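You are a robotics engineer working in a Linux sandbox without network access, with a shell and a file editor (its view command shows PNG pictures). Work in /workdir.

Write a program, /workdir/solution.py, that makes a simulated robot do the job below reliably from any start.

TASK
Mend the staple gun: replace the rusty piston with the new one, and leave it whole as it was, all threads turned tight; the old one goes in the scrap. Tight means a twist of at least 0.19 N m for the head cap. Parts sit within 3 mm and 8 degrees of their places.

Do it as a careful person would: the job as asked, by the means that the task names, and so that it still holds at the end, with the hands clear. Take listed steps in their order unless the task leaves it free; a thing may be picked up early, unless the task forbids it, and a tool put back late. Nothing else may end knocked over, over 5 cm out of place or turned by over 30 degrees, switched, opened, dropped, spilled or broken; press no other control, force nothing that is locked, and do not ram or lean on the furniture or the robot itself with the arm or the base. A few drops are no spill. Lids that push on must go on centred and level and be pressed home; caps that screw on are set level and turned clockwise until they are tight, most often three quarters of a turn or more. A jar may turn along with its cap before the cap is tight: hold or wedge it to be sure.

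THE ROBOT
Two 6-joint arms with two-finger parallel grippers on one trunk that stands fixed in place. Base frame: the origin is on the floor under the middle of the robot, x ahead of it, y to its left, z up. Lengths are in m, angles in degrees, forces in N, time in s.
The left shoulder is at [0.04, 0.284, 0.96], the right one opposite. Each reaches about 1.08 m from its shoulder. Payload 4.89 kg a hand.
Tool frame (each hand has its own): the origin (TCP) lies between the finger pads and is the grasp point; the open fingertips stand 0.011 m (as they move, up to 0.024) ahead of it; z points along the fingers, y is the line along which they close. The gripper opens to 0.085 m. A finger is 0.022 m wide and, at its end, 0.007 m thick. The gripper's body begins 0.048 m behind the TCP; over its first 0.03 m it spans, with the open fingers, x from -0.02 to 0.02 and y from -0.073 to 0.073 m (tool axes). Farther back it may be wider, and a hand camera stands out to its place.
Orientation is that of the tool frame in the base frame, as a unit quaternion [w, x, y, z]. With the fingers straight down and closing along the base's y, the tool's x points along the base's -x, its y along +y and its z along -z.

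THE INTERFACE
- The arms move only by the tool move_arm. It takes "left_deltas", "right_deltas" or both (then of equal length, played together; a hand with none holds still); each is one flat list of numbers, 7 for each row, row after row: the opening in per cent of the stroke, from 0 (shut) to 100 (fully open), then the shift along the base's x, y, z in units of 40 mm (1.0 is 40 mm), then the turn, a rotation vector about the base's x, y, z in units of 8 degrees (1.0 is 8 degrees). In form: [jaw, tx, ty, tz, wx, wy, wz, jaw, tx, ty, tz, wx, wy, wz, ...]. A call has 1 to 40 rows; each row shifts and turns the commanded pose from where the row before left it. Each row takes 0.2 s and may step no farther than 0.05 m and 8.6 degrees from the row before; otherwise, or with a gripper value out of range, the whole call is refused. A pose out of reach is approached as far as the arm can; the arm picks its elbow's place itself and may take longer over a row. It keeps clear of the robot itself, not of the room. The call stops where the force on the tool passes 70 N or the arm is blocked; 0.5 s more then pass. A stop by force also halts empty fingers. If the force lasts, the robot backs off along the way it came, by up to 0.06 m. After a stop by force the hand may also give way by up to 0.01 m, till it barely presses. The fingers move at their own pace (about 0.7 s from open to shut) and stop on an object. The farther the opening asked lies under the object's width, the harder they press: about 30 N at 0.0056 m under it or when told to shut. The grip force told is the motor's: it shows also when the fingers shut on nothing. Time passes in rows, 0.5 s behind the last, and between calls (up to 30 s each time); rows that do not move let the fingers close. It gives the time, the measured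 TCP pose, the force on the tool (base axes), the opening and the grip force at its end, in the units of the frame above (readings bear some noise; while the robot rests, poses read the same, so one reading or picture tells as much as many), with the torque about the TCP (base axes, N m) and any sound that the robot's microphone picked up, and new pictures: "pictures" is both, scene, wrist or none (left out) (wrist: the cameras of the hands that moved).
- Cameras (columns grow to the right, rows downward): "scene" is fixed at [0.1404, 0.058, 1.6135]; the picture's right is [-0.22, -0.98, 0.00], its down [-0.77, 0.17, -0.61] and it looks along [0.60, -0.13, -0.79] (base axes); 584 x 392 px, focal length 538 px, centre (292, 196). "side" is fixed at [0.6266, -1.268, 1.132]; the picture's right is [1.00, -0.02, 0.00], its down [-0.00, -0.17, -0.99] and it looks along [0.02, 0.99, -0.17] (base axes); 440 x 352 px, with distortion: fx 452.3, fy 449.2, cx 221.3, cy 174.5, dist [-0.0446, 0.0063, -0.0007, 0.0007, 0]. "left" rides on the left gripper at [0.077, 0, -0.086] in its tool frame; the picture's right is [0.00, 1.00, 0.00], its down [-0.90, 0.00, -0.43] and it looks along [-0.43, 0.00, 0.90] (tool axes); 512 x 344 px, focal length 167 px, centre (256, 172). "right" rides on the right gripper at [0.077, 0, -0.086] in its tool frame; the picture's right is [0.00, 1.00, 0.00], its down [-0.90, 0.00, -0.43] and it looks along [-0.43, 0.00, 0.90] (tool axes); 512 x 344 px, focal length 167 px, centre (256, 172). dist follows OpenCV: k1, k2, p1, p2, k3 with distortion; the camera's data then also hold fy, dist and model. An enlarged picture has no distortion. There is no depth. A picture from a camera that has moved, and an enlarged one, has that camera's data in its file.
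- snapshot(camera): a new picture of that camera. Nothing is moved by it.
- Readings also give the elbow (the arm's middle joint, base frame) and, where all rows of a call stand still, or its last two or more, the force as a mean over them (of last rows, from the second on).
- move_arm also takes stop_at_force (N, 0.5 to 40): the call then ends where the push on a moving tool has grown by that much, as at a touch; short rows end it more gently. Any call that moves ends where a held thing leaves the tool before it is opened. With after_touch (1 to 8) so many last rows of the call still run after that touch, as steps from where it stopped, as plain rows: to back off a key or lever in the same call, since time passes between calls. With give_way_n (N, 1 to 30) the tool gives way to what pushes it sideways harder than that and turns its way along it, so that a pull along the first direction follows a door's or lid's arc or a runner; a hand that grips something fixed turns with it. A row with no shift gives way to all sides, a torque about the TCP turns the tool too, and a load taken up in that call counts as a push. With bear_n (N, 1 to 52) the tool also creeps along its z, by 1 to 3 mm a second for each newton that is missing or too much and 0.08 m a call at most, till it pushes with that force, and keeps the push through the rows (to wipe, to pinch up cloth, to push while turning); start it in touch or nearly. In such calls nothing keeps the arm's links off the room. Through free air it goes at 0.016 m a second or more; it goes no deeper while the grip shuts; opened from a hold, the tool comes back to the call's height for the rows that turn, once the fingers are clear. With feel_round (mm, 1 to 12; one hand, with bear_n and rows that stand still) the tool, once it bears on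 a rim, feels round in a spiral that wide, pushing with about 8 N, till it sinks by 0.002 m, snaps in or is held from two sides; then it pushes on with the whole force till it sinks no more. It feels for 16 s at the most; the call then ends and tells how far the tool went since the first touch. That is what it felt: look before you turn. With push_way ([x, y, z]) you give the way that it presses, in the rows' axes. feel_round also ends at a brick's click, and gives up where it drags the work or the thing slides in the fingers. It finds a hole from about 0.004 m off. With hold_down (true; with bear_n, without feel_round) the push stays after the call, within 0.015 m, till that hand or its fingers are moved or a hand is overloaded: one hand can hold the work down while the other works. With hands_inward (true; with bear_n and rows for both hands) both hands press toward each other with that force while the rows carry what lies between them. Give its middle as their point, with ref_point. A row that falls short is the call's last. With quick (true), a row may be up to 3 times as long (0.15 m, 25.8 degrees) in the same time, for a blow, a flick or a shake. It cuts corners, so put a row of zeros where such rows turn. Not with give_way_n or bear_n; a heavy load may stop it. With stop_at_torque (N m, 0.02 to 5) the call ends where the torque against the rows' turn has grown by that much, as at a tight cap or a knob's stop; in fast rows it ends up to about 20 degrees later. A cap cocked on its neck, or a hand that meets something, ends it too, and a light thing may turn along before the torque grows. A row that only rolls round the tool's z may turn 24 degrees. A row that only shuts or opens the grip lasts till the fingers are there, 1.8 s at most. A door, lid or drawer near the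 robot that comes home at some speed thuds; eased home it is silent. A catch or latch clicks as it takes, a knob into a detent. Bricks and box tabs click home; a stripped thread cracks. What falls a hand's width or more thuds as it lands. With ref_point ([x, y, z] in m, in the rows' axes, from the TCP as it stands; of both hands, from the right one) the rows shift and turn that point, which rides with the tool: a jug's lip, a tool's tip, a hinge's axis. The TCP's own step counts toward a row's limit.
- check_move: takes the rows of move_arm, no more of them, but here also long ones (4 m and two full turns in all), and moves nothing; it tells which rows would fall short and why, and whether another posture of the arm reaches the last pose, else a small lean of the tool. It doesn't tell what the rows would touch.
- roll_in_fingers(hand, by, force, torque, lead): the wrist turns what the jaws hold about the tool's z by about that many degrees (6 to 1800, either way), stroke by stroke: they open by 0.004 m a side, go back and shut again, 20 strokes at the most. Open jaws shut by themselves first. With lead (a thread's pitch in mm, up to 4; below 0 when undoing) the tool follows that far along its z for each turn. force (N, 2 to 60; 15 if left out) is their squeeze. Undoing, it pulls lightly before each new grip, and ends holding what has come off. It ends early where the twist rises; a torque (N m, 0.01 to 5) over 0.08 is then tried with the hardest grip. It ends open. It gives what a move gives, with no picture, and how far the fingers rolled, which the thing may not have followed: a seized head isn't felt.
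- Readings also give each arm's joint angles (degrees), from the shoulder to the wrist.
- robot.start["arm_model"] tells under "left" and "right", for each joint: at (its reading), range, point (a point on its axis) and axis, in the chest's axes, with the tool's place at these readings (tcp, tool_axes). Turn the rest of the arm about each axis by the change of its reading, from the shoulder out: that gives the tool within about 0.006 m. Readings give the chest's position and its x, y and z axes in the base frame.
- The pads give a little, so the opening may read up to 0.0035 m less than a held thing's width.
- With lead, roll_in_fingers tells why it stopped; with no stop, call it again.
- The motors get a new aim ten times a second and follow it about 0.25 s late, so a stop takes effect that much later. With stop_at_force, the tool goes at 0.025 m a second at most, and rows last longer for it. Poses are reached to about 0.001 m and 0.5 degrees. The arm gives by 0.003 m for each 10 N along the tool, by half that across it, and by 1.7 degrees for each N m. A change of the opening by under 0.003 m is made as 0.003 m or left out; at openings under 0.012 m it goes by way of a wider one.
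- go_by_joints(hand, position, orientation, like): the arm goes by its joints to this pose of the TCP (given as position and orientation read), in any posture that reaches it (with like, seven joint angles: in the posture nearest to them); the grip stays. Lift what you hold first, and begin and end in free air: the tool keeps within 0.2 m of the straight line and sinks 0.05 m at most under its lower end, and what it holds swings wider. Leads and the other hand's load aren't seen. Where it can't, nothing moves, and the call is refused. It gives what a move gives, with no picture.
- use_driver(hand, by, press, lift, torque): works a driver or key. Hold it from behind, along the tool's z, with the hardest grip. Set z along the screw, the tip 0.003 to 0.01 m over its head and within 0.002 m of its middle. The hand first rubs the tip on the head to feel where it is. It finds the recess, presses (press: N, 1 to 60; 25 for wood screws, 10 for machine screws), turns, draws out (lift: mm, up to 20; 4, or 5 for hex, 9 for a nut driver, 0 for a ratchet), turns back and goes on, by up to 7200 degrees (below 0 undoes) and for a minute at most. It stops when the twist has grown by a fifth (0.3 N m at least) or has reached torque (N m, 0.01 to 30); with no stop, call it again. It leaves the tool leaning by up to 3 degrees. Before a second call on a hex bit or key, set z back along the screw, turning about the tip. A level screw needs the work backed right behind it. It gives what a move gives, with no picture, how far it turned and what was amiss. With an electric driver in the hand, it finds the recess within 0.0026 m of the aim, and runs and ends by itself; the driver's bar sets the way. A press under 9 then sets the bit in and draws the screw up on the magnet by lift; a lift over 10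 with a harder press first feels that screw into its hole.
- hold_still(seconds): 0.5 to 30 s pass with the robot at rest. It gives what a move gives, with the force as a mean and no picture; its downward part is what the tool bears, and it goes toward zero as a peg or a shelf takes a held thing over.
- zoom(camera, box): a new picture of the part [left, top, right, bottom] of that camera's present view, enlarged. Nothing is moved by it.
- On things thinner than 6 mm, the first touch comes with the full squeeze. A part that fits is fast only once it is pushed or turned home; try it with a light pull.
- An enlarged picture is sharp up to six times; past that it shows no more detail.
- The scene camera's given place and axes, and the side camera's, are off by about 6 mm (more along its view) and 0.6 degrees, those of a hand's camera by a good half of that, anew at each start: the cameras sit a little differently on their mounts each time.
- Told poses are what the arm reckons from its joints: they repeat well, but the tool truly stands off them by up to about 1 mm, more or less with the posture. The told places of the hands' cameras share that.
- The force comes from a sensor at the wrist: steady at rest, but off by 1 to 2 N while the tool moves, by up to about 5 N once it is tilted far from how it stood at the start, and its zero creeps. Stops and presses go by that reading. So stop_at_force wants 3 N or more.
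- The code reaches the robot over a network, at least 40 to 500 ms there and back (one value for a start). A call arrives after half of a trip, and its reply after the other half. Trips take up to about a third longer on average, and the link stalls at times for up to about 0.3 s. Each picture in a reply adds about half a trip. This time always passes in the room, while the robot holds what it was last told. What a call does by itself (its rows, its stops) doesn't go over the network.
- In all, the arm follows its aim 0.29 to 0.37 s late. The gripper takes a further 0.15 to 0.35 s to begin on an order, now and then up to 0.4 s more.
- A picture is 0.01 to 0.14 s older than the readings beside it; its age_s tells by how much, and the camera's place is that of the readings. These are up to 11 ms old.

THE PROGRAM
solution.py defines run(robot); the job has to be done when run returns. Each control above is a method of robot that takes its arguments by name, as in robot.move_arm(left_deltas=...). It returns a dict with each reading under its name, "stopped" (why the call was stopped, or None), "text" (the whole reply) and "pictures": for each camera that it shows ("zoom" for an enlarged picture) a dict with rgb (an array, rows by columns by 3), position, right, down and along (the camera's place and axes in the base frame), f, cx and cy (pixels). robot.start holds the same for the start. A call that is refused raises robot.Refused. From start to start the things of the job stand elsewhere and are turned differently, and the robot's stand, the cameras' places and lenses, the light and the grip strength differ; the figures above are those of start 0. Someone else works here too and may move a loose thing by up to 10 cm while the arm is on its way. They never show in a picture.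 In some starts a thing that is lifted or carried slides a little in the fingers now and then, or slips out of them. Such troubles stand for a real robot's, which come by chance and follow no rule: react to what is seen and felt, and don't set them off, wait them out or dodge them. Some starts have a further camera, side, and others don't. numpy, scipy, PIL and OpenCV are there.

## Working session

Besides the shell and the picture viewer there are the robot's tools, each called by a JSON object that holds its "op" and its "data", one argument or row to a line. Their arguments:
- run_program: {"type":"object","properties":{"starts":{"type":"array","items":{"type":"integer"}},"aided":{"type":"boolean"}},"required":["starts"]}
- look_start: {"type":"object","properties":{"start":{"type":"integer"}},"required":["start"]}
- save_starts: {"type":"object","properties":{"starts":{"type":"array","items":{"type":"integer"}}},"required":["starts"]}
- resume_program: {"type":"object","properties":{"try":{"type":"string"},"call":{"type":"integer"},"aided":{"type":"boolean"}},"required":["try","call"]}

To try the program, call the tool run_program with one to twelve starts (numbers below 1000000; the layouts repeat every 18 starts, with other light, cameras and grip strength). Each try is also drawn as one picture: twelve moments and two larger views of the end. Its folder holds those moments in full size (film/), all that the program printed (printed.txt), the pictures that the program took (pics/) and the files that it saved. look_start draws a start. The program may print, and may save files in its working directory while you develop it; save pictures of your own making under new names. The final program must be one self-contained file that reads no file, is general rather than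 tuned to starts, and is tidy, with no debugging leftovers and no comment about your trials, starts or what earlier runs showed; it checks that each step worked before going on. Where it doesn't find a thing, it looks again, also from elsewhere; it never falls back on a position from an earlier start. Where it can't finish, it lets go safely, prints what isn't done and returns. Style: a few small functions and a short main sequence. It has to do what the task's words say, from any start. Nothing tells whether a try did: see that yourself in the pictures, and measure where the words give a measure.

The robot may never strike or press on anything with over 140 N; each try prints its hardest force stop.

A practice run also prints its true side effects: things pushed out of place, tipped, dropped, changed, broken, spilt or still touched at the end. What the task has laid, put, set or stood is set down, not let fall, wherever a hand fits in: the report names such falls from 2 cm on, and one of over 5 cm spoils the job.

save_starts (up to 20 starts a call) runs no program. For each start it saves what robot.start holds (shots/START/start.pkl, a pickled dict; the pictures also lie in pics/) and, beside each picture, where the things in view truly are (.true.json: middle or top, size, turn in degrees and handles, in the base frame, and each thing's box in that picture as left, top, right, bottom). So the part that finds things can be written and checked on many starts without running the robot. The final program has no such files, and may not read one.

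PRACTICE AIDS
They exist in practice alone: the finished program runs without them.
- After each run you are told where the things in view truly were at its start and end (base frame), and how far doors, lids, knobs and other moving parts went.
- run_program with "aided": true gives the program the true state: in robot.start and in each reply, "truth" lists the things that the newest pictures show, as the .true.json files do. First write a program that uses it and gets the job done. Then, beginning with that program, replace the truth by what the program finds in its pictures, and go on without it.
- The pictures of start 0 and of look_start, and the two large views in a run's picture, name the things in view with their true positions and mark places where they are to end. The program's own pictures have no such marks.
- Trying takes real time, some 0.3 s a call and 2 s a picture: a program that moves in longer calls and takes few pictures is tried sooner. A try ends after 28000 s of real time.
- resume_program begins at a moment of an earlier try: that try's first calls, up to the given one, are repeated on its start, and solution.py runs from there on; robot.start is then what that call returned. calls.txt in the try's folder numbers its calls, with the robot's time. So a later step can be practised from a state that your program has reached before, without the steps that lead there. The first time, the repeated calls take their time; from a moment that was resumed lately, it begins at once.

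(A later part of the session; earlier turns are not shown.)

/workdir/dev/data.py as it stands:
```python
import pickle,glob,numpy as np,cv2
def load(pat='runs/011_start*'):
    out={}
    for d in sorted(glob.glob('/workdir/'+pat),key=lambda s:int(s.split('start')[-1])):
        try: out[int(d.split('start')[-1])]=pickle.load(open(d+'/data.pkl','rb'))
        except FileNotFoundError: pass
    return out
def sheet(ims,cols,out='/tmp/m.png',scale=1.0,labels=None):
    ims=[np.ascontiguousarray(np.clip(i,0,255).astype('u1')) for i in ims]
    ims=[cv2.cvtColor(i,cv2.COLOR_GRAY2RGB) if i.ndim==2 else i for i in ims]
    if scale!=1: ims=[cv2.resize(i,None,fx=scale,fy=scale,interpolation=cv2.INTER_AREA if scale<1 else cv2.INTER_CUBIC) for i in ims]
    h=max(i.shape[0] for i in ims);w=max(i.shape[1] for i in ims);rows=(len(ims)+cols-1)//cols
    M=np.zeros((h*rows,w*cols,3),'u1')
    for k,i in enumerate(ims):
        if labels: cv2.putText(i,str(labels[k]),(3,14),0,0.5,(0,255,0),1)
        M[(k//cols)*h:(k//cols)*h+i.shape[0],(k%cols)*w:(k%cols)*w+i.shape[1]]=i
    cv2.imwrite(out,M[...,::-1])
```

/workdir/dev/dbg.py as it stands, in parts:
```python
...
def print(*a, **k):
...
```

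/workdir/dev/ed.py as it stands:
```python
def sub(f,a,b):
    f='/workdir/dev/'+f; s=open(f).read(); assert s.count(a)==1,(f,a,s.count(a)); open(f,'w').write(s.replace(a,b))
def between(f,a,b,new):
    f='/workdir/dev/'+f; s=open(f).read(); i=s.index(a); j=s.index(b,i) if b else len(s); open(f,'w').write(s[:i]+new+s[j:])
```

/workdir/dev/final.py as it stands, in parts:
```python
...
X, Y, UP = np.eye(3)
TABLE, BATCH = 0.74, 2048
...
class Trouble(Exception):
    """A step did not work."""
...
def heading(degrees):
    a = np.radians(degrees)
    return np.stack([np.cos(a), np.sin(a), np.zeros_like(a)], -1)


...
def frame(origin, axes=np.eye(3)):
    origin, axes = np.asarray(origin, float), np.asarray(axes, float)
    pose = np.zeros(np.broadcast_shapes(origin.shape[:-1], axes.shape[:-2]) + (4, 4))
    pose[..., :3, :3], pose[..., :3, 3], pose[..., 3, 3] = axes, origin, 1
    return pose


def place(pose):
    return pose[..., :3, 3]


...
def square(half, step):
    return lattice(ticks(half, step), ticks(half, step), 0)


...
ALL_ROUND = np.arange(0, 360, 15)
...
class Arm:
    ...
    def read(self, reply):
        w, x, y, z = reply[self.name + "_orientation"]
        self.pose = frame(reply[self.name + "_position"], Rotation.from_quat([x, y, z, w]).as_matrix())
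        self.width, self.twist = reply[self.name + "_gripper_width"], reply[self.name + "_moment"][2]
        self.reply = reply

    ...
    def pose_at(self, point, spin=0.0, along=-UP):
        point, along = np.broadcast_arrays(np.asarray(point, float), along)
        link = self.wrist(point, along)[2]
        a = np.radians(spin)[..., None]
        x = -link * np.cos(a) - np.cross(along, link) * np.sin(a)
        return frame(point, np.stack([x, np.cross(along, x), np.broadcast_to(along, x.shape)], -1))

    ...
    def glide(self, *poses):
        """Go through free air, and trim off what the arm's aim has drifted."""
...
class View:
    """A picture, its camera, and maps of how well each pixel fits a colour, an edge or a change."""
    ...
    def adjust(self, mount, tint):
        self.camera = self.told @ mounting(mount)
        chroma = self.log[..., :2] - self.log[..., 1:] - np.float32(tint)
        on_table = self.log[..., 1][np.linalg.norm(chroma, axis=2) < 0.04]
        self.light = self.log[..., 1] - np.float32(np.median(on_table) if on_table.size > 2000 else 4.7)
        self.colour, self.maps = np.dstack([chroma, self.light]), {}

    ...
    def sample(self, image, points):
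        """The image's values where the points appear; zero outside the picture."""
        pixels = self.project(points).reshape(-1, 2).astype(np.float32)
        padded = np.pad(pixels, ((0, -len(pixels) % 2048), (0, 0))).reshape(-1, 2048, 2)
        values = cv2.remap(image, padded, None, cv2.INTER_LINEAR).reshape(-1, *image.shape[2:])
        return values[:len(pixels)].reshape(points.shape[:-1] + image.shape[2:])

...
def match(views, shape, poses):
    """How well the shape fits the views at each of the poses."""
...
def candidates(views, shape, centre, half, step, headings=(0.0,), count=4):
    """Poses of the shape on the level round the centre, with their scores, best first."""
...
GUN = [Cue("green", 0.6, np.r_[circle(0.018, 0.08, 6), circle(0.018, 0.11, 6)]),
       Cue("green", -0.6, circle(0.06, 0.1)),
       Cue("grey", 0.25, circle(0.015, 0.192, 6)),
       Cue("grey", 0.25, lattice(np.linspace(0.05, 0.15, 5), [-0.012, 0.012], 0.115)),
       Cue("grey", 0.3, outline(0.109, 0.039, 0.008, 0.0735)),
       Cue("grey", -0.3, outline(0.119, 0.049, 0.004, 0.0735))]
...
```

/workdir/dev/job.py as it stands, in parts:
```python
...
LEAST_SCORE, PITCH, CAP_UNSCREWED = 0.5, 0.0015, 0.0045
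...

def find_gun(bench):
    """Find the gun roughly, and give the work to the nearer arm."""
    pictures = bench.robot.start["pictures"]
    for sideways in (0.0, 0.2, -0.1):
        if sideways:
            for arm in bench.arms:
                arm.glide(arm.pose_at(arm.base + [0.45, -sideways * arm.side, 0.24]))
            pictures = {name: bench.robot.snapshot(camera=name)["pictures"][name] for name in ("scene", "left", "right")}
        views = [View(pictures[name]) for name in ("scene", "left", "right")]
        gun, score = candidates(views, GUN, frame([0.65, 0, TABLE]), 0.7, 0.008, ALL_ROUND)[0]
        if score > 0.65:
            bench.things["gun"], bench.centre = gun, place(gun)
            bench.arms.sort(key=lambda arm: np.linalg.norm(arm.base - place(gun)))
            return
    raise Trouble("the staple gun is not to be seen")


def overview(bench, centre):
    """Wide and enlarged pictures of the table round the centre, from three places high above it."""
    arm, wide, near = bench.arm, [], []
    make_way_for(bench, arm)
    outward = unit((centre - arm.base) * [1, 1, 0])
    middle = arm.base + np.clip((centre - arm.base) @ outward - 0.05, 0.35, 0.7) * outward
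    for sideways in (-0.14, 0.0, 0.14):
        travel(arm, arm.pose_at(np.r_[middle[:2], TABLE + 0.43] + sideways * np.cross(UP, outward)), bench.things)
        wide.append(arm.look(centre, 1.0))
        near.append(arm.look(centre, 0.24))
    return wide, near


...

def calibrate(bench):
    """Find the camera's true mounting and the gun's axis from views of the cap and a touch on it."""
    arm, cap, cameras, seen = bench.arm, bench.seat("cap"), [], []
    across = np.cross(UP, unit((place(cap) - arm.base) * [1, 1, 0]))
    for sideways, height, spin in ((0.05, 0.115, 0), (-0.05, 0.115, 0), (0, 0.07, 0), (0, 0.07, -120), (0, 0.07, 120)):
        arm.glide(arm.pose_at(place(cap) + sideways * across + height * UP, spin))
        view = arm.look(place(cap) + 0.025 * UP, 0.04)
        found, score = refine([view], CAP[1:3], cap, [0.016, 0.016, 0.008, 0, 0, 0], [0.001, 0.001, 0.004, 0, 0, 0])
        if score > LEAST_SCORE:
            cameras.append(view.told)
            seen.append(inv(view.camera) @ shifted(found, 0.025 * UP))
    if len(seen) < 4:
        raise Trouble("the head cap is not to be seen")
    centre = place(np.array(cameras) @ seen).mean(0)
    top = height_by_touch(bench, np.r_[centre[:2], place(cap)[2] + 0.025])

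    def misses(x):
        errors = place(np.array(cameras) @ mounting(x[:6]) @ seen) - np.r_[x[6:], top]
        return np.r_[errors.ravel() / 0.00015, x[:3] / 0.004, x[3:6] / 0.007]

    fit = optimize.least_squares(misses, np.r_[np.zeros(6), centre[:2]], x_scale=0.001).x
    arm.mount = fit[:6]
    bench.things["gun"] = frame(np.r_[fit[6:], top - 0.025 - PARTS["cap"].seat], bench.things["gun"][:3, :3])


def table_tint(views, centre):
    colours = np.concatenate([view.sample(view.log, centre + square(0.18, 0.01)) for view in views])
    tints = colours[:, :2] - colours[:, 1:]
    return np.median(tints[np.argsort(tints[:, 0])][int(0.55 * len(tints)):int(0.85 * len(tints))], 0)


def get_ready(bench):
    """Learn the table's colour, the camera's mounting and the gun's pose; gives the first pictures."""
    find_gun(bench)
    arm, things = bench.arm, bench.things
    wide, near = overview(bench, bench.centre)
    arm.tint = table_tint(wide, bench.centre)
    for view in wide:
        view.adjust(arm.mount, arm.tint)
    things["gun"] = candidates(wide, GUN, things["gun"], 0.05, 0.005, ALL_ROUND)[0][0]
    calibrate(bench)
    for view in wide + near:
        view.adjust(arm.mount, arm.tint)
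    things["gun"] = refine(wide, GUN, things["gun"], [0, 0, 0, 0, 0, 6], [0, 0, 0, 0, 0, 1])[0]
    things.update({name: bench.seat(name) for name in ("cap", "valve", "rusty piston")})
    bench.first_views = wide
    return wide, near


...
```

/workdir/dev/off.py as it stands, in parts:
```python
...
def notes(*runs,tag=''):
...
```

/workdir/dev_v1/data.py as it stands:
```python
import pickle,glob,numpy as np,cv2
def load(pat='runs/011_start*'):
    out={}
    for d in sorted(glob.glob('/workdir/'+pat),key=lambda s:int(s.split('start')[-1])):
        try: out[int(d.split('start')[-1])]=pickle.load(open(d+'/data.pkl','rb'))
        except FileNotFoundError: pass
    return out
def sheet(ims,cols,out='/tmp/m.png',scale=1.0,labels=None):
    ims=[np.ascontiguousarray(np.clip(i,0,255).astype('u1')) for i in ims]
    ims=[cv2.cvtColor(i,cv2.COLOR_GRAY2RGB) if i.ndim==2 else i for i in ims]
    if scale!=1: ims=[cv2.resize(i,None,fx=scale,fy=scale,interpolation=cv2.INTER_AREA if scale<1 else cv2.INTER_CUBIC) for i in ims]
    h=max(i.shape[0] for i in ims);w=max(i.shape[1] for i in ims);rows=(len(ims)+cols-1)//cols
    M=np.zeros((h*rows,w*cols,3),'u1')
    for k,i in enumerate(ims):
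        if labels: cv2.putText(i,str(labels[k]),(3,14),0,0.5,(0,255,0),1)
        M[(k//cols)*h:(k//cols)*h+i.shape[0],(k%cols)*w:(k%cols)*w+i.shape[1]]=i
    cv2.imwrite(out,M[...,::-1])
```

{"op": "save_starts", "data": {
  "starts": [240,241,242,243,244,245,246,247,248,249,250,251,252,253,254,255,256,257,258,259]
}}

```text
shots/240: start.pkl, pics/000_scene.true.json, pics/000_right.true.json, pics/000_left.true.json, pics/000_side.true.json
shots/241: start.pkl, pics/000_scene.true.json, pics/000_right.true.json, pics/000_left.true.json, pics/000_side.true.json
shots/242: start.pkl, pics/000_scene.true.json, pics/000_right.true.json, pics/000_left.true.json, pics/000_side.true.json
shots/243: start.pkl, pics/000_scene.true.json, pics/000_right.true.json, pics/000_left.true.json, pics/000_side.true.json
shots/244: start.pkl, pics/000_scene.true.json, pics/000_right.true.json, pics/000_left.true.json, pics/000_side.true.json
shots/245: start.pkl, pics/000_scene.true.json, pics/000_right.true.json, pics/000_left.true.json, pics/000_side.true.json
shots/246: start.pkl, pics/000_scene.true.json, pics/000_right.true.json, pics/000_left.true.json, pics/000_side.true.json
shots/247: start.pkl, pics/000_scene.true.json, pics/000_right.true.json, pics/000_left.true.json, pics/000_side.true.json
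shots/248: start.pkl, pics/000_scene.true.json, pics/000_right.true.json, pics/000_left.true.json, pics/000_side.true.json
shots/249: start.pkl, pics/000_scene.true.json, pics/000_right.true.json, pics/000_left.true.json, pics/000_side.true.json
shots/250: start.pkl, pics/000_scene.true.json, pics/000_right.true.json, pics/000_left.true.json, pics/000_side.true.json
shots/251: start.pkl, pics/000_scene.true.json, pics/000_right.true.json, pics/000_left.true.json, pics/000_side.true.json
shots/252: start.pkl, pics/000_scene.true.json, pics/000_right.true.json, pics/000_left.true.json, pics/000_side.true.json
shots/253: start.pkl, pics/000_scene.true.json, pics/000_right.true.json, pics/000_left.true.json, pics/000_side.true.json
shots/254: start.pkl, pics/000_scene.true.json, pics/000_right.true.json, pics/000_left.true.json, pics/000_side.true.json
shots/255: start.pkl, pics/000_scene.true.json, pics/000_right.true.json, pics/000_left.true.json, pics/000_side.true.json
shots/256: start.pkl, pics/000_scene.true.json, pics/000_right.true.json, pics/000_left.true.json, pics/000_side.true.json
shots/257: start.pkl, pics/000_scene.true.json, pics/000_right.true.json, pics/000_left.true.json, pics/000_side.true.json
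shots/258: start.pkl, pics/000_scene.true.json, pics/000_right.true.json, pics/000_left.true.json, pics/000_side.true.json
shots/259: start.pkl, pics/000_scene.true.json, pics/000_right.true.json, pics/000_left.true.json, pics/000_side.true.json
```

```bash
cd /workdir && ls shots | wc -l; python3 -c "
import json;d=json.load(open('shots/77/pics/000_scene.true.json'));print(str(d)[:900])"
```

```text
79
{'time_s': 0.0, 'things': [{'name': 'new piston', 'centre': [0.454, 0.097, 0.75], 'size': [0.027, 0.027, 0.098], 'yaw': 42.0, 'tilt': 83, 'foot_top_z': [0.728, 0.772], 'box': [240, 191, 257, 208]}, {'name': 'head cap', 'centre': [0.649, -0.001, 0.907], 'size': [0.052, 0.051, 0.05], 'yaw': -45.0, 'tilt': 0, 'foot_top_z': [0.882, 0.932], 'box': [299, 166, 319, 192]}, {'name': 'scrap', 'top': [0.867, -0.255, 0.744], 'size': [0.144, 0.114], 'yaw': -43.0}, {'name': 'piston holder', 'centre': [0.484, 0.128, 0.779], 'size': [0.056, 0.056, 0.078], 'yaw': -15.0, 'tilt': 0, 'foot_top_z': [0.74, 0.818], 'box': [246, 168, 273, 204]}, {'name': 'leaflet', 'centre': [0.834, 0.058, 0.873], 'size': [0.42, 0.193, 0.265], 'yaw': -40.0, 'tilt': 0, 'foot_top_z': [0.74, 1.005], 'box': [317, 106, 472, 280]}]}
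```

```bash
cd /workdir && cat > /tmp/t.py <<'E'
exec(open('/workdir/dev/off.py').read())
import json,os
S={int(k):pickle.load(open(f'shots/{k}/start.pkl','rb')) for k in os.listdir('shots')}
def truth(k):
    T={}
    for f in glob.glob(f'shots/{k}/pics/*.true.json'):
        for t in json.load(open(f))['things']: T[t['name']]=t
    return T
rows=[]
for k in sorted(S):
    T=truth(k); c=np.r_[T['head cap']['centre'][:2],TABLE]; ax=heading(T['head cap']['yaw'])
    pts=c+np.array([a*ax+b*np.cross(UP,ax) for a in np.linspace(-.12,.3,15) for b in (-.1,-.08,-.06,.06,.08)])
    r=[k]
    for n in ('scene','left','right'):
        v=View(S[k]['pictures'][n]); col=v.sample(v.log,pts); col=col[col[:,1]>1]
        t=col[:,:2]-col[:,1:]; sel=np.argsort(t[:,0])[int(.5*len(t)):int(.8*len(t))]
        r+=list(np.median(t[sel],0))+[np.median(col[sel,1])] if len(t)>20 else [np.nan]*3
    rows.append(r)
R=np.array(rows); pickle.dump(R,open('/tmp/R.pkl','wb'))
print(np.nanpercentile(R[:,1:],[0,5,25,50,75,95,100],axis=0).round(2)); print(R[R[:,0]==77].round(2))
print(np.unique([np.round(truth(k)['head cap']['centre'][:2]+[truth(k)['head cap']['yaw']],2) for k in S],axis=0))
order=R[np.argsort(R[:,7]+R[:,8]),0].astype(int); order=order[~np.isnan(R[np.argsort(R[:,7]+R[:,8]),7])]
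ks=list(order[:4])+list(order[-4:])+list(R[np.argsort(R[:,9])[:2],0].astype(int))+list(R[np.argsort(-R[:,9])[:2],0].astype(int))
sheet([S[k]['pictures']['right']['rgb'] for k in ks],4,scale=0.6,labels=ks)
E
python3 /tmp/t.py
```

```text
[[0.06 0.04 4.45 0.1  0.06 4.74 0.   0.   4.7 ]
 [0.14 0.07 4.54 0.14 0.07 4.82 0.13 0.07 4.73]
 [0.17 0.11 4.74 0.16 0.1  4.94 0.15 0.1  4.83]
 [0.18 0.13 4.82 0.17 0.12 5.03 0.18 0.13 5.03]
 [0.21 0.15 4.87 0.19 0.15 5.09 0.2  0.15 5.09]
 [0.24 0.19 4.98 0.24 0.19 5.18 0.22 0.18 5.2 ]
 [0.3  0.22 5.06 0.32 0.24 5.22 0.27 0.22 5.57]]
[[77.    0.24  0.22  4.78  0.32  0.24  4.88  0.21  0.18  5.09]]
[[  0.41  -0.41 -90.  ]
 [  0.41   0.19 -90.  ]
 [  0.46  -0.41 -90.  ]
 [  0.46  -0.31 -90.  ]
 [  0.51  -0.36 -90.  ]
 [  0.56  -0.31 -90.  ]
 [  0.65  -0.   -45.  ]
 [  0.65   0.07 -45.  ]
 [  0.65   0.14 -45.  ]
 [  0.68  -0.04 -45.  ]
 [  0.72  -0.   -45.  ]
 [  0.72   0.14 -45.  ]]
```

View /tmp/m.png

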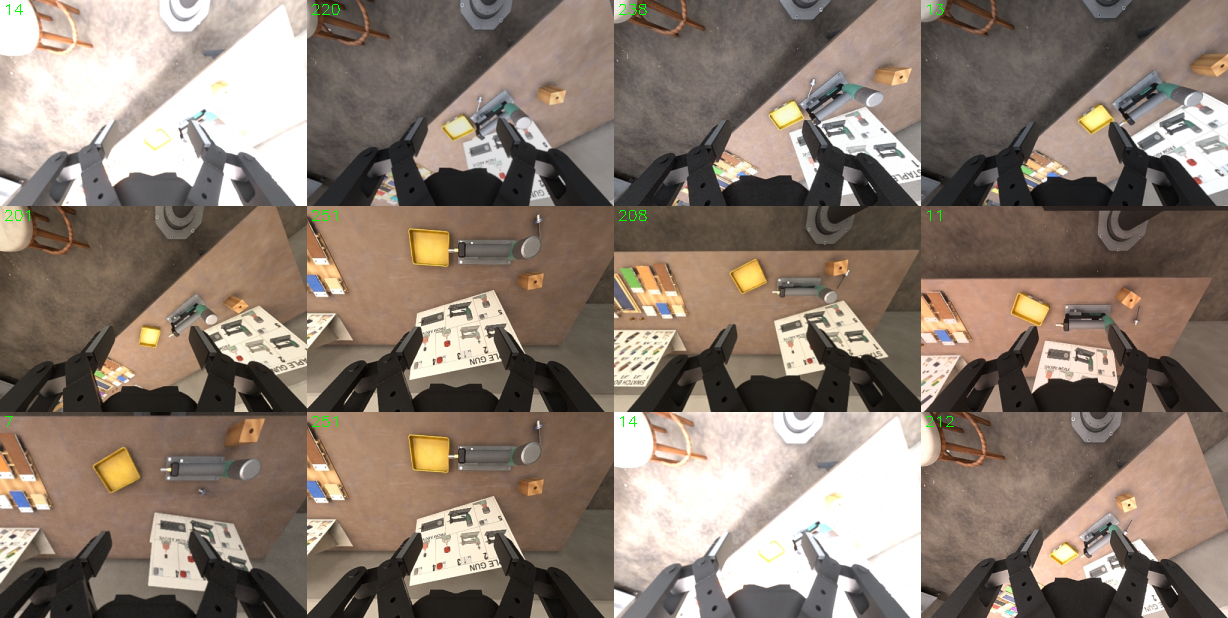

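```bash
cd /workdir && cat > /tmp/h.py <<'E'
exec(open('/workdir/dev/off.py').read())
import json,os
S={int(k):pickle.load(open(f'/workdir/shots/{k}/start.pkl','rb')) for k in os.listdir('/workdir/shots')}
def truth(k):
    T={}
    for f in glob.glob(f'/workdir/shots/{k}/pics/*.true.json'):
        for t in json.load(open(f))['things']: T[t['name']]=t
    return T
E
cat > /tmp/t.py <<'E'
exec(open('/tmp/h.py').read())
R=pickle.load(open('/tmp/R.pkl','rb'))
def tint2(views,centre,half):
    colours = np.concatenate([view.sample(view.log, centre + square(half, 0.01)) for view in views])
    colours = colours[colours[:,1] >= np.percentile(colours[colours[:,1]>0,1],70)-0.5]
    tints = colours[:, :2] - colours[:, 1:]
    return np.median(tints[np.argsort(tints[:, 0])][int(0.55 * len(tints)):int(0.85 * len(tints))], 0)
E_=[];out=[]
for r in R:
    k=int(r[0]); T=truth(k); c=np.r_[T['head cap']['centre'][:2],TABLE]
    V=[View(S[k]['pictures'][n]) for n in ('scene','left','right')]
    g0,s0=candidates(V,GUN,frame([0.65,0,TABLE]),0.7,0.008,ALL_ROUND)[0]
    ts=[tint2([v],np.array([.65,-.15,TABLE]),0.35) for v in V]
    E_.append(np.concatenate([t-r[1+3*i:3+3*i] for i,t in enumerate(ts)]))
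    for v,t in zip(V,ts): v.adjust(np.zeros(6),t)
    C=candidates(V,GUN,frame([0.65,0,TABLE]),0.7,0.008,ALL_ROUND)
    far=[s for p,s in C if np.linalg.norm(place(p)-c)>0.05]
    out.append([k,s0,np.linalg.norm(place(g0)-c),C[0][1],np.linalg.norm(place(C[0][0])-c),max(far,default=0)]+[match([v],GUN,C[0][0][None])[0] for v in V])
print(np.nanpercentile(E_,[0,5,50,95,100],axis=0).round(2)); out=np.array(out)
print(np.percentile(out[:,1:],[0,5,50,95,100],axis=0).round(3)); print(out[np.argsort(out[:,3])[:6]].round(2))
E
time python3 /tmp/t.py; ls -d runs/*_start14
```

```text
[[-0.17 -0.11 -0.17 -0.09 -0.04 -0.02]
 [-0.02 -0.02 -0.03 -0.02 -0.02 -0.02]
 [-0.    0.   -0.   -0.   -0.   -0.  ]
 [ 0.01  0.02  0.01  0.01  0.01  0.01]
 [ 0.01  0.02  0.02  0.02  0.07  0.04]]
[[0.509 0.001 0.536 0.    0.    0.232 0.147 0.156]
 [0.707 0.001 0.732 0.001 0.    0.436 0.616 0.651]
 [0.938 0.004 0.947 0.004 0.57  0.933 1.003 0.999]
 [1.029 0.011 1.057 0.011 0.653 1.139 1.143 1.186]
 [1.066 0.013 1.089 0.013 0.693 1.173 1.179 1.193]]
[[ 14.     0.75   0.     0.54   0.     0.43   0.68   0.77   0.16]
 [236.     0.71   0.01   0.61   0.     0.51   0.43   0.82   0.57]
 [259.     0.94   0.     0.71   0.     0.47   1.     0.21   0.93]
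 [  7.     0.75   0.     0.72   0.01   0.47   1.12   0.15   0.88]
 [  9.     0.89   0.     0.73   0.01   0.46   0.23   1.03   0.93]
 [204.     0.68   0.01   0.77   0.01   0.6    0.43   0.82   1.07]]
real	1m38.277s
user	1m36.869s
sys	0m1.564s
ls: cannot access 'runs/*_start14': No such file or directory
```

```bash
cd /workdir && sed -i 's/int(0.55 \* len(tints)):int(0.85 \* len(tints))/int(0.75 * len(tints)):int(0.93 * len(tints))/; s/np.percentile(colours\[colours\[:,1\]>0,1\],70)-0.5/np.percentile(colours[colours[:,1]>0,1],70)-0.8/; s/^    g0,s0=.*/    g0,s0=frame(c),0/' /tmp/t.py; python3 /tmp/t.py; python3 - <<'E'
exec(open('/tmp/h.py').read())
sat=[(round(float((S[k]['pictures'][n]['rgb'].min(2)>250).mean()),2),k,n) for k in S for n in ('left','right','scene')]
print(sorted(sat)[::-1][:8])
E
```

```text
[[-0.01 -0.01 -0.01 -0.01 -0.01 -0.01]
 [-0.01 -0.01 -0.   -0.01 -0.01 -0.01]
 [ 0.    0.01  0.01  0.01  0.01  0.01]
 [ 0.01  0.02  0.02  0.02  0.01  0.02]
 [ 0.02  0.03  0.02  0.03  0.08  0.04]]
[[0.    0.    0.561 0.    0.    0.426 0.59  0.216]
 [0.    0.    0.834 0.001 0.428 0.549 0.722 0.735]
 [0.    0.    0.972 0.004 0.607 0.938 1.017 1.008]
 [0.    0.    1.065 0.01  0.677 1.14  1.139 1.177]
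 [0.    0.    1.089 0.013 0.706 1.18  1.178 1.199]]
[[ 14.     0.     0.     0.56   0.     0.48   0.68   0.79   0.22]
 [236.     0.     0.     0.66   0.01   0.58   0.44   0.93   0.59]
 [204.     0.     0.     0.78   0.01   0.62   0.43   0.84   1.08]
 [ 17.     0.     0.     0.8    0.01   0.64   0.52   0.99   0.89]
 [249.     0.     0.     0.84   0.     0.53   0.55   1.08   0.88]
 [  7.     0.     0.     0.84   0.     0.68   1.15   0.59   0.79]]
[(0.4, 14, 'right'), (0.06, 243, 'left'), (0.06, 226, 'scene'), (0.06, 222, 'right'), (0.06, 202, 'scene'), (0.06, 12, 'right'), (0.06, 6, 'right'), (0.05, 254, 'scene')]
```

```bash
cd /workdir && python3 - <<'E'
exec(open('/workdir/dev/off.py').read())
L=[]
for f in glob.glob('runs/02[2-9]_start*/pics/*.png'):
    im=cv2.imread(f,cv2.IMREAD_REDUCED_COLOR_4)
    L.append((round(float((im.min(2)>250).mean()),2),round(float(im.mean())),f[5:]))
print(len(L));print(sorted(L)[::-1][:8]);print(sorted(L,key=lambda x:x[1])[:4])
E
cat shots/14/pics/000_right.json | head -c 600
```

```text
2042
[(0.11, 146, '027_start1010/pics/014_zoom.png'), (0.11, 135, '027_start1011/pics/014_zoom.png'), (0.11, 133, '027_start1011/pics/187_zoom.png'), (0.11, 133, '023_start44/pics/149_zoom.png'), (0.11, 128, '026_start53/pics/151_zoom.png'), (0.11, 125, '023_start43/pics/169_zoom.png'), (0.11, 114, '027_start1012/pics/117_zoom.png'), (0.1, 129, '026_start53/pics/015_zoom.png')]
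[(0.0, 70, '023_start46/pics/171_zoom.png'), (0.0, 71, '023_start46/pics/042_zoom.png'), (0.0, 71, '026_start51/pics/427_zoom.png'), (0.0, 72, '023_start46/pics/223_zoom.png')]
{"position": [0.4463, -0.2883, 1.25], "right": [-0.0016, 1.0, 0.001], "down": [0.9031, 0.001, 0.4295], "along": [0.4295, 0.0016, -0.9031], "f": 166.8, "cx": 256.0, "cy": 172.0, "age_s": 0.028}
```

```bash
cd /workdir && python3 - <<'E'
exec(open('/workdir/dev/ed.py').read())
between('job.py','def find_gun','def overview','''def table_tint(views, centre, half):
    """The table's colour in these views: it is the reddest of the large, bright things round the centre."""
    colours = np.concatenate([view.sample(view.log, centre + square(half, 0.01)) for view in views])
    colours = colours[colours[:, 1] >= np.percentile(colours[:, 1], 80) - 0.8]
    tints = colours[:, :2] - colours[:, 1:]
    return np.median(tints[np.argsort(tints[:, 0])][int(0.7 * len(tints)):int(0.9 * len(tints))], 0)


def find_gun(bench):
    """Find the gun roughly, and give the work to the nearer arm."""
    middle, cameras = np.array([0.65, -0.1, TABLE]), ("scene", "left", "right")
    for lookout in (None, [0.4, 0.2, 0.28], [0.3, 0.0, 0.28]):
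        for arm in bench.arms if lookout else ():
            arm.glide(arm.pose_at(arm.base + np.multiply(lookout, [1, arm.side, 1])))
        views = [View(bench.robot.snapshot(camera=name)["pictures"][name]) for name in cameras]
        for view in views:
            view.adjust(np.zeros(6), table_tint([view], middle, 0.35))
        gun, score = candidates(views, GUN, frame(middle), 0.7, 0.008, ALL_ROUND)[0]
        if score > LEAST_SCORE:
            bench.things["gun"], bench.centre = gun, place(gun)
            bench.arms.sort(key=lambda arm: np.linalg.norm(arm.base - place(gun)))
            return
    raise Trouble("the staple gun is not to be seen")


''')
between('job.py','def table_tint(views, centre):','def get_ready','')
sub('job.py','table_tint(wide, bench.centre)','table_tint(wide, bench.centre, 0.2)')
sub('job.py','''    things["gun"] = candidates(wide, GUN, things["gun"], 0.05, 0.005, ALL_ROUND)[0][0]
''','''    things["gun"], score = candidates(wide, GUN, things["gun"], 0.05, 0.005, ALL_ROUND)[0]
    if score < LEAST_SCORE:
        raise Trouble("the staple gun is not where it was expected")
''')
E
./mk; cat > /tmp/t.py <<'E'
exec(open('/tmp/h.py').read())
D=[];seen=set()
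for n in notes('02[3-7]_*',tag='overview'):
    if n['run'] in seen or not n['pictures']: continue
    seen.add(n['run']); V=[View(p) for p in n['pictures'][::2]]; c=place(n['things']['gun'])
    old=[x for x in notes(n['run'].replace(':','_start'),tag='calibrate')][0]['tint']
    t=table_tint(V,c,0.2)
    for v in V: v.adjust(np.zeros(6),t)
    D.append([*(t-old),*old,candidates(V,GUN,n['things']['gun'],0.05,0.005,ALL_ROUND)[0][1]])
print(len(D));print(np.percentile(D,[0,5,50,95,100],axis=0).round(3))
out=[]
for k in S:
    c=np.r_[truth(k)['head cap']['centre'][:2],TABLE]; m=np.array([0.65,-0.1,TABLE])
    V=[View(S[k]['pictures'][n]) for n in ('scene','left','right')]
    for v in V: v.adjust(np.zeros(6),table_tint([v],m,0.35))
    g,s=candidates(V,GUN,frame(m),0.7,0.008,ALL_ROUND)[0]; out.append([k,s,np.linalg.norm(place(g)-c)])
out=np.array(out);print(out[np.argsort(out[:,1])[:4]],out[:,2].max())
E
python3 /tmp/t.py
```

```text
32
[[0.004 0.001 0.089 0.058 0.807]
 [0.004 0.003 0.116 0.072 0.819]
 [0.005 0.006 0.157 0.108 0.902]
 [0.007 0.008 0.212 0.169 0.961]
 [0.007 0.009 0.235 0.203 0.981]]
[[ 14.       0.5531   0.0033]
 [236.       0.651    0.0057]
 [204.       0.7795   0.0067]
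 [ 17.       0.7984   0.0052]] 0.015606086461772074
```

{"op": "run_program", "data": {
  "starts": [14,77,236,204,1002,1008,1010,1012,1005,1001],
  "aided": true
}}

```text
start 14: the program ran to its end; ended at 565 s after 261 calls; force stops 0; side effects: none; picture: runs/034_start14/film.png
truly, at the start (base frame, m): new piston middle [0.754, 0.11, 0.75], turned 71.0 degrees; head cap middle [0.72, -0.001, 0.907], turned -45.0 degrees; scrap top [0.952, -0.26, 0.744], turned -48.0 degrees; piston holder middle [0.597, 0.047, 0.779], turned -65.0 degrees
truly, at the end (base frame, m): new piston middle [0.72, -0.002, 0.855], turned 133.0 degrees; head cap middle [0.72, -0.001, 0.907], turned 39.0 degrees; rusty piston middle [0.964, -0.262, 0.754], turned 73.0 degrees; scrap top [0.952, -0.26, 0.744], turned -48.0 degrees
13 the staple gun is not where it was expected; 31 the staple gun is not where it was expected; 147 the rusty piston is not where it was expected

start 77: the program ran to its end; ended at 379 s after 179 calls; force stops 0; side effects: none; picture: runs/034_start77/film.png
truly, at the start (base frame, m): new piston middle [0.454, 0.097, 0.75], turned 42.0 degrees; head cap middle [0.649, -0.001, 0.907], turned -45.0 degrees; scrap top [0.867, -0.255, 0.744], turned -43.0 degrees; piston holder middle [0.484, 0.128, 0.779], turned -15.0 degrees; leaflet middle [0.834, 0.058, 0.873], turned -40.0 degrees
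truly, at the end (base frame, m): new piston middle [0.65, -0.002, 0.855], turned -46.0 degrees; head cap middle [0.649, -0.001, 0.907], turned 37.0 degrees; rusty piston middle [0.865, -0.236, 0.754], turned -167.0 degrees; scrap top [0.867, -0.255, 0.744], turned -43.0 degrees

start 236: the program ran to its end; ended at 388 s after 182 calls; force stops 0; side effects: none; picture: runs/034_start236/film.png
truly, at the start (base frame, m): new piston middle [0.67, 0.285, 0.75], turned 113.0 degrees; head cap middle [0.72, 0.14, 0.907], turned -45.0 degrees; scrap top [0.989, -0.082, 0.744], turned -45.0 degrees; piston holder middle [0.532, 0.201, 0.779], turned -83.0 degrees
truly, at the end (base frame, m): new piston middle [0.72, 0.14, 0.855], turned -46.0 degrees; head cap middle [0.72, 0.14, 0.907], turned 52.0 degrees; rusty piston middle [1.001, -0.082, 0.754], turned 77.0 degrees; scrap top [0.989, -0.082, 0.744], turned -45.0 degrees

start 204: the program ran to its end; ended at 763 s after 442 calls; force stops 0; side effects: none; picture: runs/034_start204/film.png
truly, at the start (base frame, m): new piston middle [0.666, 0.235, 0.75], turned 122.0 degrees; head cap middle [0.649, 0.14, 0.907], turned -45.0 degrees; scrap top [0.86, -0.124, 0.744], turned -21.0 degrees; piston holder middle [0.473, 0.163, 0.779], turned -46.0 degrees
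truly, at the end (base frame, m): new piston middle [0.649, 0.14, 0.855], turned 135.0 degrees; head cap middle [0.649, 0.14, 0.907], turned -19.0 degrees; rusty piston middle [0.873, -0.118, 0.754], turned 97.0 degrees; scrap top [0.86, -0.124, 0.744], turned -21.0 degrees
44 the new piston slipped out of the fingers; 150 the new piston does not go in; 240 the new piston does not go in; 255 the new piston slipped out of the fingers

start 1002: the program ran to its end; ended at 933 s after 535 calls; force stops 0; side effects: none; picture: runs/034_start1002/film.png
truly, at the start (base frame, m): new piston middle [0.595, -0.083, 0.75], turned 81.0 degrees; head cap middle [0.684, -0.037, 0.907], turned -45.0 degrees; scrap top [0.952, -0.319, 0.744], turned -48.0 degrees; piston holder middle [0.589, 0.075, 0.779], turned -24.0 degrees
truly, at the end (base frame, m): new piston middle [0.684, -0.037, 0.855], turned -47.0 degrees; head valve middle [0.685, -0.037, 0.903], turned 105.0 degrees; valve spring middle [0.684, -0.037, 0.918], turned 104.0 degrees; head cap middle [0.518, -0.033, 0.766], turned 91.0 degrees; rusty piston middle [0.962, -0.308, 0.753], turned -69.0 degrees; scrap top [0.952, -0.317, 0.744], turned -49.0 degrees
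85 the cap slipped out of the fingers; 214 the cap is not to be seen; 298 the cap is not to be seen; 376 the cap is not to be seen; 458 the cap is not to be seen; 532 the cap is not to be seen; 533  the cap is not in the gun; the cap is not screwed

start 1008: the program ran to its end; ended at 492 s after 237 calls; force stops 0; side effects: none; picture: runs/034_start1008/film.png
truly, at the start (base frame, m): new piston middle [0.561, -0.024, 0.75], turned 20.0 degrees; head cap middle [0.649, -0.001, 0.907], turned -45.0 degrees; scrap top [0.807, -0.267, 0.744], turned -44.0 degrees
truly, at the end (base frame, m): new piston middle [0.649, -0.001, 0.855], turned 136.0 degrees; head cap middle [0.649, -0.001, 0.907], turned 84.0 degrees; rusty piston middle [0.82, -0.264, 0.753], turned 35.0 degrees; scrap top [0.807, -0.267, 0.744], turned -44.0 degrees
44 the new piston slipped out of the fingers; 73 the fingers met something beside the new piston

start 1010: the program ran to its end; ended at 793 s after 380 calls; force stops 0; side effects: none; picture: runs/034_start1010/film.png
truly, at the start (base frame, m): new piston middle [0.67, 0.285, 0.75], turned 113.0 degrees; head cap middle [0.72, 0.14, 0.907], turned -45.0 degrees; scrap top [0.989, -0.082, 0.744], turned -45.0 degrees; piston holder middle [0.532, 0.201, 0.779], turned -83.0 degrees
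truly, at the end (base frame, m): new piston middle [0.72, 0.14, 0.855], turned 134.0 degrees; head valve middle [0.721, 0.14, 0.903], turned -65.0 degrees; valve spring middle [0.711, 0.29, 0.748], turned -165.0 degrees; head cap middle [0.59, 0.329, 0.765], turned 31.0 degrees; rusty piston middle [0.998, -0.079, 0.754], turned 72.0 degrees; scrap top [0.989, -0.082, 0.744], turned -45.0 degrees
89 the valve slipped out of the fingers; 180 the spring is not to be seen in the fingers; 229 the spring is not to be seen in the fingers; 276 the spring is not to be seen in the fingers; 323 the spring is not to be seen in the fingers; 370 the spring is not t

start 1012: the program ran to its end; ended at 612 s after 302 calls; force stops 0; side effects: none; picture: runs/034_start1012/film.png
truly, at the start (base frame, m): new piston middle [0.672, -0.125, 0.753], turned -99.0 degrees; head cap middle [0.649, -0.001, 0.907], turned -45.0 degrees; scrap top [0.815, -0.23, 0.744], turned -57.0 degrees; piston holder middle [0.602, 0.187, 0.779], turned -77.0 degrees
truly, at the end (base frame, m): new piston middle [0.649, -0.002, 0.855], turned -48.0 degrees; head cap middle [0.649, -0.001, 0.907], turned 111.0 degrees; rusty piston middle [0.796, -0.229, 0.754], turned -134.0 degrees; scrap top [0.815, -0.23, 0.744], turned -57.0 degrees
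110 the new piston slipped out of the fingers; 146 there is no room to move the new piston; 172 there is no room to move the new piston

start 1005: the program ran to its end; ended at 594 s after 271 calls; force stops 0; side effects: none; picture: runs/034_start1005/film.png
truly, at the start (base frame, m): new piston middle [0.5, 0.078, 0.75], turned 69.0 degrees; head cap middle [0.649, -0.001, 0.907], turned -45.0 degrees; scrap top [0.91, -0.157, 0.744], turned -54.0 degrees; piston holder middle [0.504, 0.12, 0.779], turned -7.0 degrees
truly, at the end (base frame, m): new piston middle [0.649, -0.002, 0.855], turned 136.0 degrees; head cap middle [0.649, -0.001, 0.907], turned 62.0 degrees; rusty piston middle [0.911, -0.14, 0.754], turned -177.0 degrees; scrap top [0.91, -0.157, 0.744], turned -54.0 degrees
53 the new piston slipped out of the fingers; 84 the new piston slipped out of the fingers

start 1001: the program ran to its end; ended at 1206 s after 743 calls; force stops 0; side effects: none; picture: runs/034_start1001/film.png
truly, at the start (base frame, m): new piston middle [0.573, -0.128, 0.75], turned 89.0 degrees; head cap middle [0.558, -0.31, 0.907], turned -90.0 degrees; scrap top [0.533, -0.663, 0.744], turned -120.0 degrees; piston holder middle [0.466, -0.222, 0.779], turned -121.0 degrees; scrap tray middle [0.533, -0.663, 0.755], turned -120.0 degrees
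truly, at the end (base frame, m): new piston middle [0.711, -0.347, 0.75], turned -16.0 degrees; head valve middle [0.557, -0.31, 0.903], turned -70.0 degrees; valve spring middle [0.559, -0.31, 0.918], turned -73.0 degrees; head cap middle [0.628, -0.18, 0.765], turned 113.0 degrees; scrap top [0.533, -0.663, 0.744], turned -120.0 degrees
44 the new piston slipped out of the fingers; 116 the cap slipped out of the fingers; 281 the blade stands askew in the fingers; 393 there is no room to move the new piston; 404 the new piston slipped out of the fingers; 509 there is no room to move the new pi
```

```bash
cd /workdir && grep -E "^#|truth rusty" runs/034_start14/log.txt | cut -c1-140 | head -40; python3 - <<'E'
exec(open('/workdir/dev/off.py').read())
N=notes('034_start14')
ims=[];L=[]
for n in N:
    if n['pictures'] and (n['tag'].startswith('overview') or n['tag'].startswith('confirm rusty') or n['tag'].startswith('calib')):
        for p in n['pictures'][::2][:2]: ims.append(p['rgb']);L.append(f"{n['n']} {n['tag']}")
sheet(ims[:16],4,scale=0.55,labels=L)
E
```

```text
#13 overview   scores []
#13 !!! Trouble: the staple gun is not where it was expected
#31 overview   scores []
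#31 !!! Trouble: the staple gun is not where it was expected
#49 overview   scores []
#65 calibrate  [ 0.7195 -0.0014  0.7403] tilt 180.0 scores [0.8  0.8  0.81 0.69 0.68]
#69 find_near cap True [ 0.7201 -0.0015  0.9076] tilt 0.0 scores [0.81]
#73 find_near new piston True [0.7813 0.0997 0.7542] tilt 83.0 scores [0.92 0.92 0.92]
#73 plan new piston left table [0.609  0.2291 0.7542] tilt 83 lean 73 merit 0.097 ways 18 cpu 2
#76 confirm new piston [0.782  0.0998 0.7542] tilt 83.0 scores [0.77]
#83 plan new piston left holder [0.5962 0.0472 0.8223] tilt 0 lean 45 merit 0.031 ways 46 cpu 0
#85 confirm new piston [0.6108 0.2308 0.7542] tilt 83.0 scores [0.86]
#90 check_grip new piston [0.5966 0.0461 0.9144] tilt 0.2 scores [1.25 1.36]
#91 confirm holder [0.5965 0.0447 0.7403] tilt 180.0 scores [0.91]
#101 confirm cap [ 0.7196 -0.0013  0.9076] tilt 0.0 scores [0.82]
#121 plan cap left table [0.7095 0.1486 0.7653] tilt 0 lean 0 merit 0.070 ways 1 cpu 0
#125 plan valve left table [0.5895 0.1886 0.7503] tilt 0 lean 0 merit 0.081 ways 28 cpu 4
#128 confirm valve [ 0.7197 -0.0013  0.9003] tilt 0.0 scores [0.89]
#135 plan rusty piston right tray [ 0.9355 -0.251   0.7582] tilt 83 lean 52 merit -0.016 ways 28 cpu 4
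     truth rusty piston [0.964, -0.262, 0.799] 73.0 83 
#142 confirm tray [ 0.9518 -0.2584  0.7403] tilt 180.0 scores [0.63]
     truth rusty piston [0.964, -0.261, 0.79] 73.0 83 [40.5  0.3 46.2]
     truth rusty piston [0.964, -0.261, 0.755] 73.0 84 [40.1 -0.  46. ]
     truth rusty piston [0.964, -0.262, 0.754] 73.0 83 [40.4  0.5 46.6]
#147 confirm rusty piston  scores [0.44]
#147 !!! Trouble: the rusty piston is not where it was expected
#162 overview   scores []
#166 find_near cap True [0.7093 0.149  0.7653] tilt 0.0 scores [0.79 0.84 0.47 0.37 0.56 0.53]
#170 find_near valve True [0.59   0.1886 0.7503] tilt 0.0 scores [0.86 0.88 0.58 0.44 0.8  0.65]
#174 find_near spring True [0.5898 0.1886 0.7682] tilt 0.0 scores [0.73]
#178 find_near rusty piston True [ 0.9349 -0.2523  0.7582] tilt 83.0 scores [0.71 0.64 0.73]
#182 find_near new piston True [0.5968 0.0459 0.8223] tilt 0.0 scores [0.86]
#185 confirm new piston [0.5967 0.0458 0.8223] tilt 0.0 scores [0.81]
#190 check_grip new piston [ 0.7194 -0.0013  0.9794] tilt 0.8 scores [1.34 1.37 0.21]
#197 confirm new piston [ 0.7196 -0.0015  0.8843] tilt 0.0 scores [0.86]
#200 confirm valve [0.5903 0.1886 0.7503] tilt 0.0 scores [0.89]
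#205 check_grip valve [ 0.7194 -0.0018  0.9328] tilt 0.8 scores [0.84]
#211 confirm valve [ 0.7203 -0.0012  0.9003] tilt 0.0 scores [0.86]
#213 confirm spring [ 0.7206 -0.0012  0.9183] tilt 0.0 scores [0.82]
#216 confirm cap [0.7098 0.1485 0.7653] tilt 0.0 scores [0.86]
```

View /tmp/m.png

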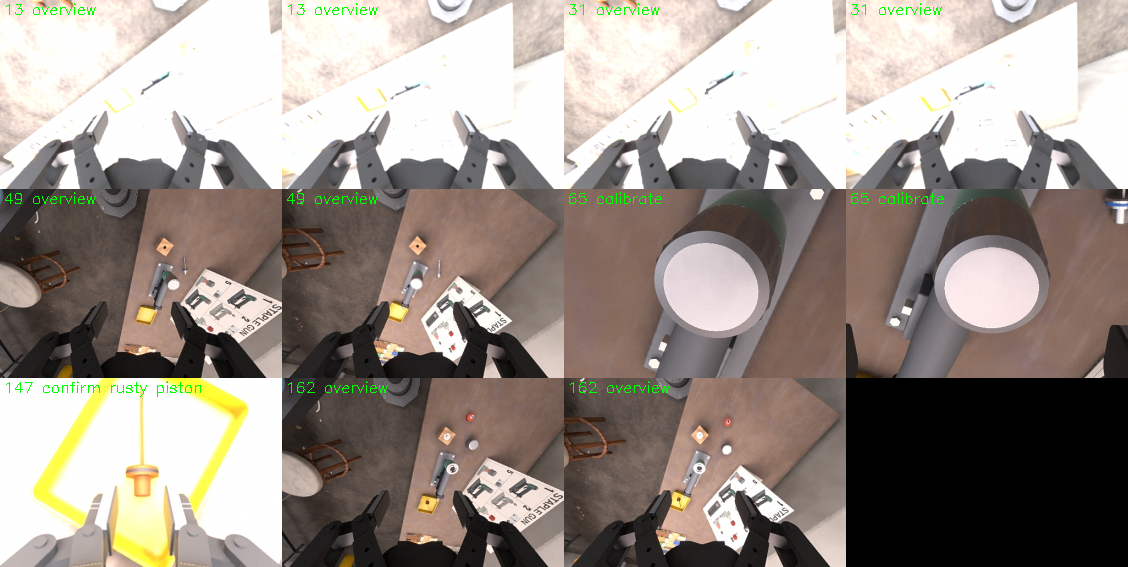

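```bash
cd /workdir && grep -E "^#|truth new" runs/034_start204/log.txt | cut -c1-130 | sed -n '3,62p'
```

```text
#29 calibrate  [0.6484 0.1396 0.7405] tilt 180.0 scores [0.8  0.79 0.8  0.63 0.7 ]
#33 find_near cap True [0.6481 0.14   0.9071] tilt 0.0 scores [0.84]
#37 find_near new piston True [0.6899 0.2496 0.7544] tilt 83.0 scores [0.94 0.94 0.94]
#37 plan new piston left holder [0.473  0.1621 0.8225] tilt 0 lean 66 merit -0.014 ways 14 cpu 0
#40 confirm new piston [0.6905 0.2496 0.7544] tilt 83.0 scores [0.82]
     truth new piston [0.665, 0.235, 0.751] 121.0 84 [46.3  0.9 36.3]
     truth new piston [0.504, 0.244, 0.75] -51.0 82 
#44 !!! Trouble: the new piston slipped out of the fingers
     truth new piston [0.494, 0.252, 0.75] 160.0 82 
#56 overview   scores []
#60 find_near cap True [0.6487 0.1394 0.9078] tilt 0.0 scores [0.81]
#64 find_near new piston False [0.4738 0.1618 0.8225] tilt 0.0 scores [0.04]
#68 find_near new piston True [0.5094 0.276  0.7544] tilt 83.0 scores [0.64 0.63 0.64]
#68 plan new piston left holder [0.4738 0.1618 0.8225] tilt 0 lean 45 merit 0.030 ways 36 cpu 0
#71 confirm new piston [0.5082 0.2774 0.7544] tilt 83.0 scores [0.61]
     truth new piston [0.475, 0.16, 0.89] 100.0 2 [34.8 -0.4 53.9]
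#76 check_grip new piston [0.4755 0.161  0.9192] tilt 4.9 scores [1.02 1.32]
#77 confirm holder [0.4719 0.1637 0.7405] tilt 180.0 scores [0.98]
     truth new piston [0.47, 0.165, 0.887] 100.0 4 [34.8  0.4 53.3]
     truth new piston [0.47, 0.165, 0.882] 100.0 4 [34.6  0.1 53.4]
     truth new piston [0.471, 0.165, 0.867] 100.0 4 [34.6  0.4 53.6]
     truth new piston [0.471, 0.165, 0.87] 100.0 4 [34.7  0.1 53.8]
     truth new piston [0.471, 0.165, 0.867] 100.0 5 [34.9 -0.1 53.5]
     truth new piston [0.471, 0.166, 0.87] 100.0 5 [34.7  0.2 53.8]
     truth new piston [0.47, 0.166, 0.867] 100.0 5 [35.3  0.1 53.1]
     truth new piston [0.468, 0.165, 0.87] 100.0 5 [35.2 -0.2 53.2]
     truth new piston [0.468, 0.165, 0.867] 100.0 5 [35.4 -0.5 53.4]
     truth new piston [0.467, 0.165, 0.87] 100.0 5 [35.4 -0.3 52.9]
     truth new piston [0.467, 0.165, 0.867] 100.0 5 [35.7 -0.6 53.1]
     truth new piston [0.468, 0.164, 0.87] 100.0 5 [35.   0.3 53.4]
     truth new piston [0.468, 0.164, 0.867] 100.0 5 [35.5 -0.4 53.2]
     truth new piston [0.469, 0.164, 0.87] 100.0 6 [35.8 -0.1 52.6]
     truth new piston [0.47, 0.164, 0.867] 100.0 6 [35.7  0.3 52.8]
     truth new piston [0.469, 0.164, 0.878] 100.0 6 [36.  -0.4 53. ]
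     truth new piston [0.469, 0.166, 0.891] 100.0 6 [35.4  0.1 53.1]
#95 check_grip new piston [0.4717 0.1649 0.9199] tilt 2.0 scores [1.02 1.35]
#96 confirm holder [0.472  0.1633 0.7405] tilt 180.0 scores [0.97]
     truth new piston [0.47, 0.164, 0.886] 100.0 4 [36.1  0.2 53. ]
     truth new piston [0.47, 0.164, 0.881] 100.0 4 [35.8  0.1 53. ]
     truth new piston [0.47, 0.164, 0.867] 100.0 4 [35.9 -0.2 52.6]
     truth new piston [0.472, 0.165, 0.87] 100.0 4 [35.9  0.5 52.5]
     truth new piston [0.472, 0.165, 0.867] 100.0 4 [36.2  0.4 52.3]
     truth new piston [0.47, 0.166, 0.87] 100.0 5 [35.7 -0.3 52.1]
     truth new piston [0.47, 0.166, 0.867] 100.0 5 [36.2 -0.6 52.3]
     truth new piston [0.468, 0.166, 0.87] 100.0 5 [36.  -0.2 52.4]
     truth new piston [0.468, 0.166, 0.867] 100.0 5 [36.1 -0.2 52.3]
     truth new piston [0.466, 0.165, 0.87] 100.0 5 [36.7  0.  52. ]
     truth new piston [0.466, 0.165, 0.867] 100.0 5 [37.1 -0.2 51.6]
     truth new piston [0.468, 0.163, 0.87] 100.0 6 [36.2 -0.2 52.1]
     truth new piston [0.468, 0.163, 0.867] 100.0 6 [37.3 -0.1 51.5]
     truth new piston [0.47, 0.163, 0.87] 100.0 6 [37.  -0.1 51.4]
     truth new piston [0.47, 0.163, 0.867] 100.0 6 [37.2 -0.4 50.8]
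     truth new piston [0.469, 0.163, 0.879] 100.0 6 [37.7 -0.2 51. ]
     truth new piston [0.468, 0.165, 0.891] 100.0 6 [36.6 -0.9 51.4]
#114 check_grip new piston [0.4715 0.1641 0.9196] tilt 2.6 scores [1.01 1.38]
#115 confirm holder [0.472  0.1635 0.7405] tilt 180.0 scores [0.97]
     truth new piston [0.47, 0.164, 0.886] 107.0 4 [36.8  0.2 51.8]
     truth new piston [0.47, 0.164, 0.882] 107.0 4 [36.7  0.2 51.6]
     truth new piston [0.47, 0.164, 0.867] 107.0 4 [36.9 -0.  51.2]
     truth new piston [0.471, 0.164, 0.87] 107.0 4 [37.   0.3 50.8]
```

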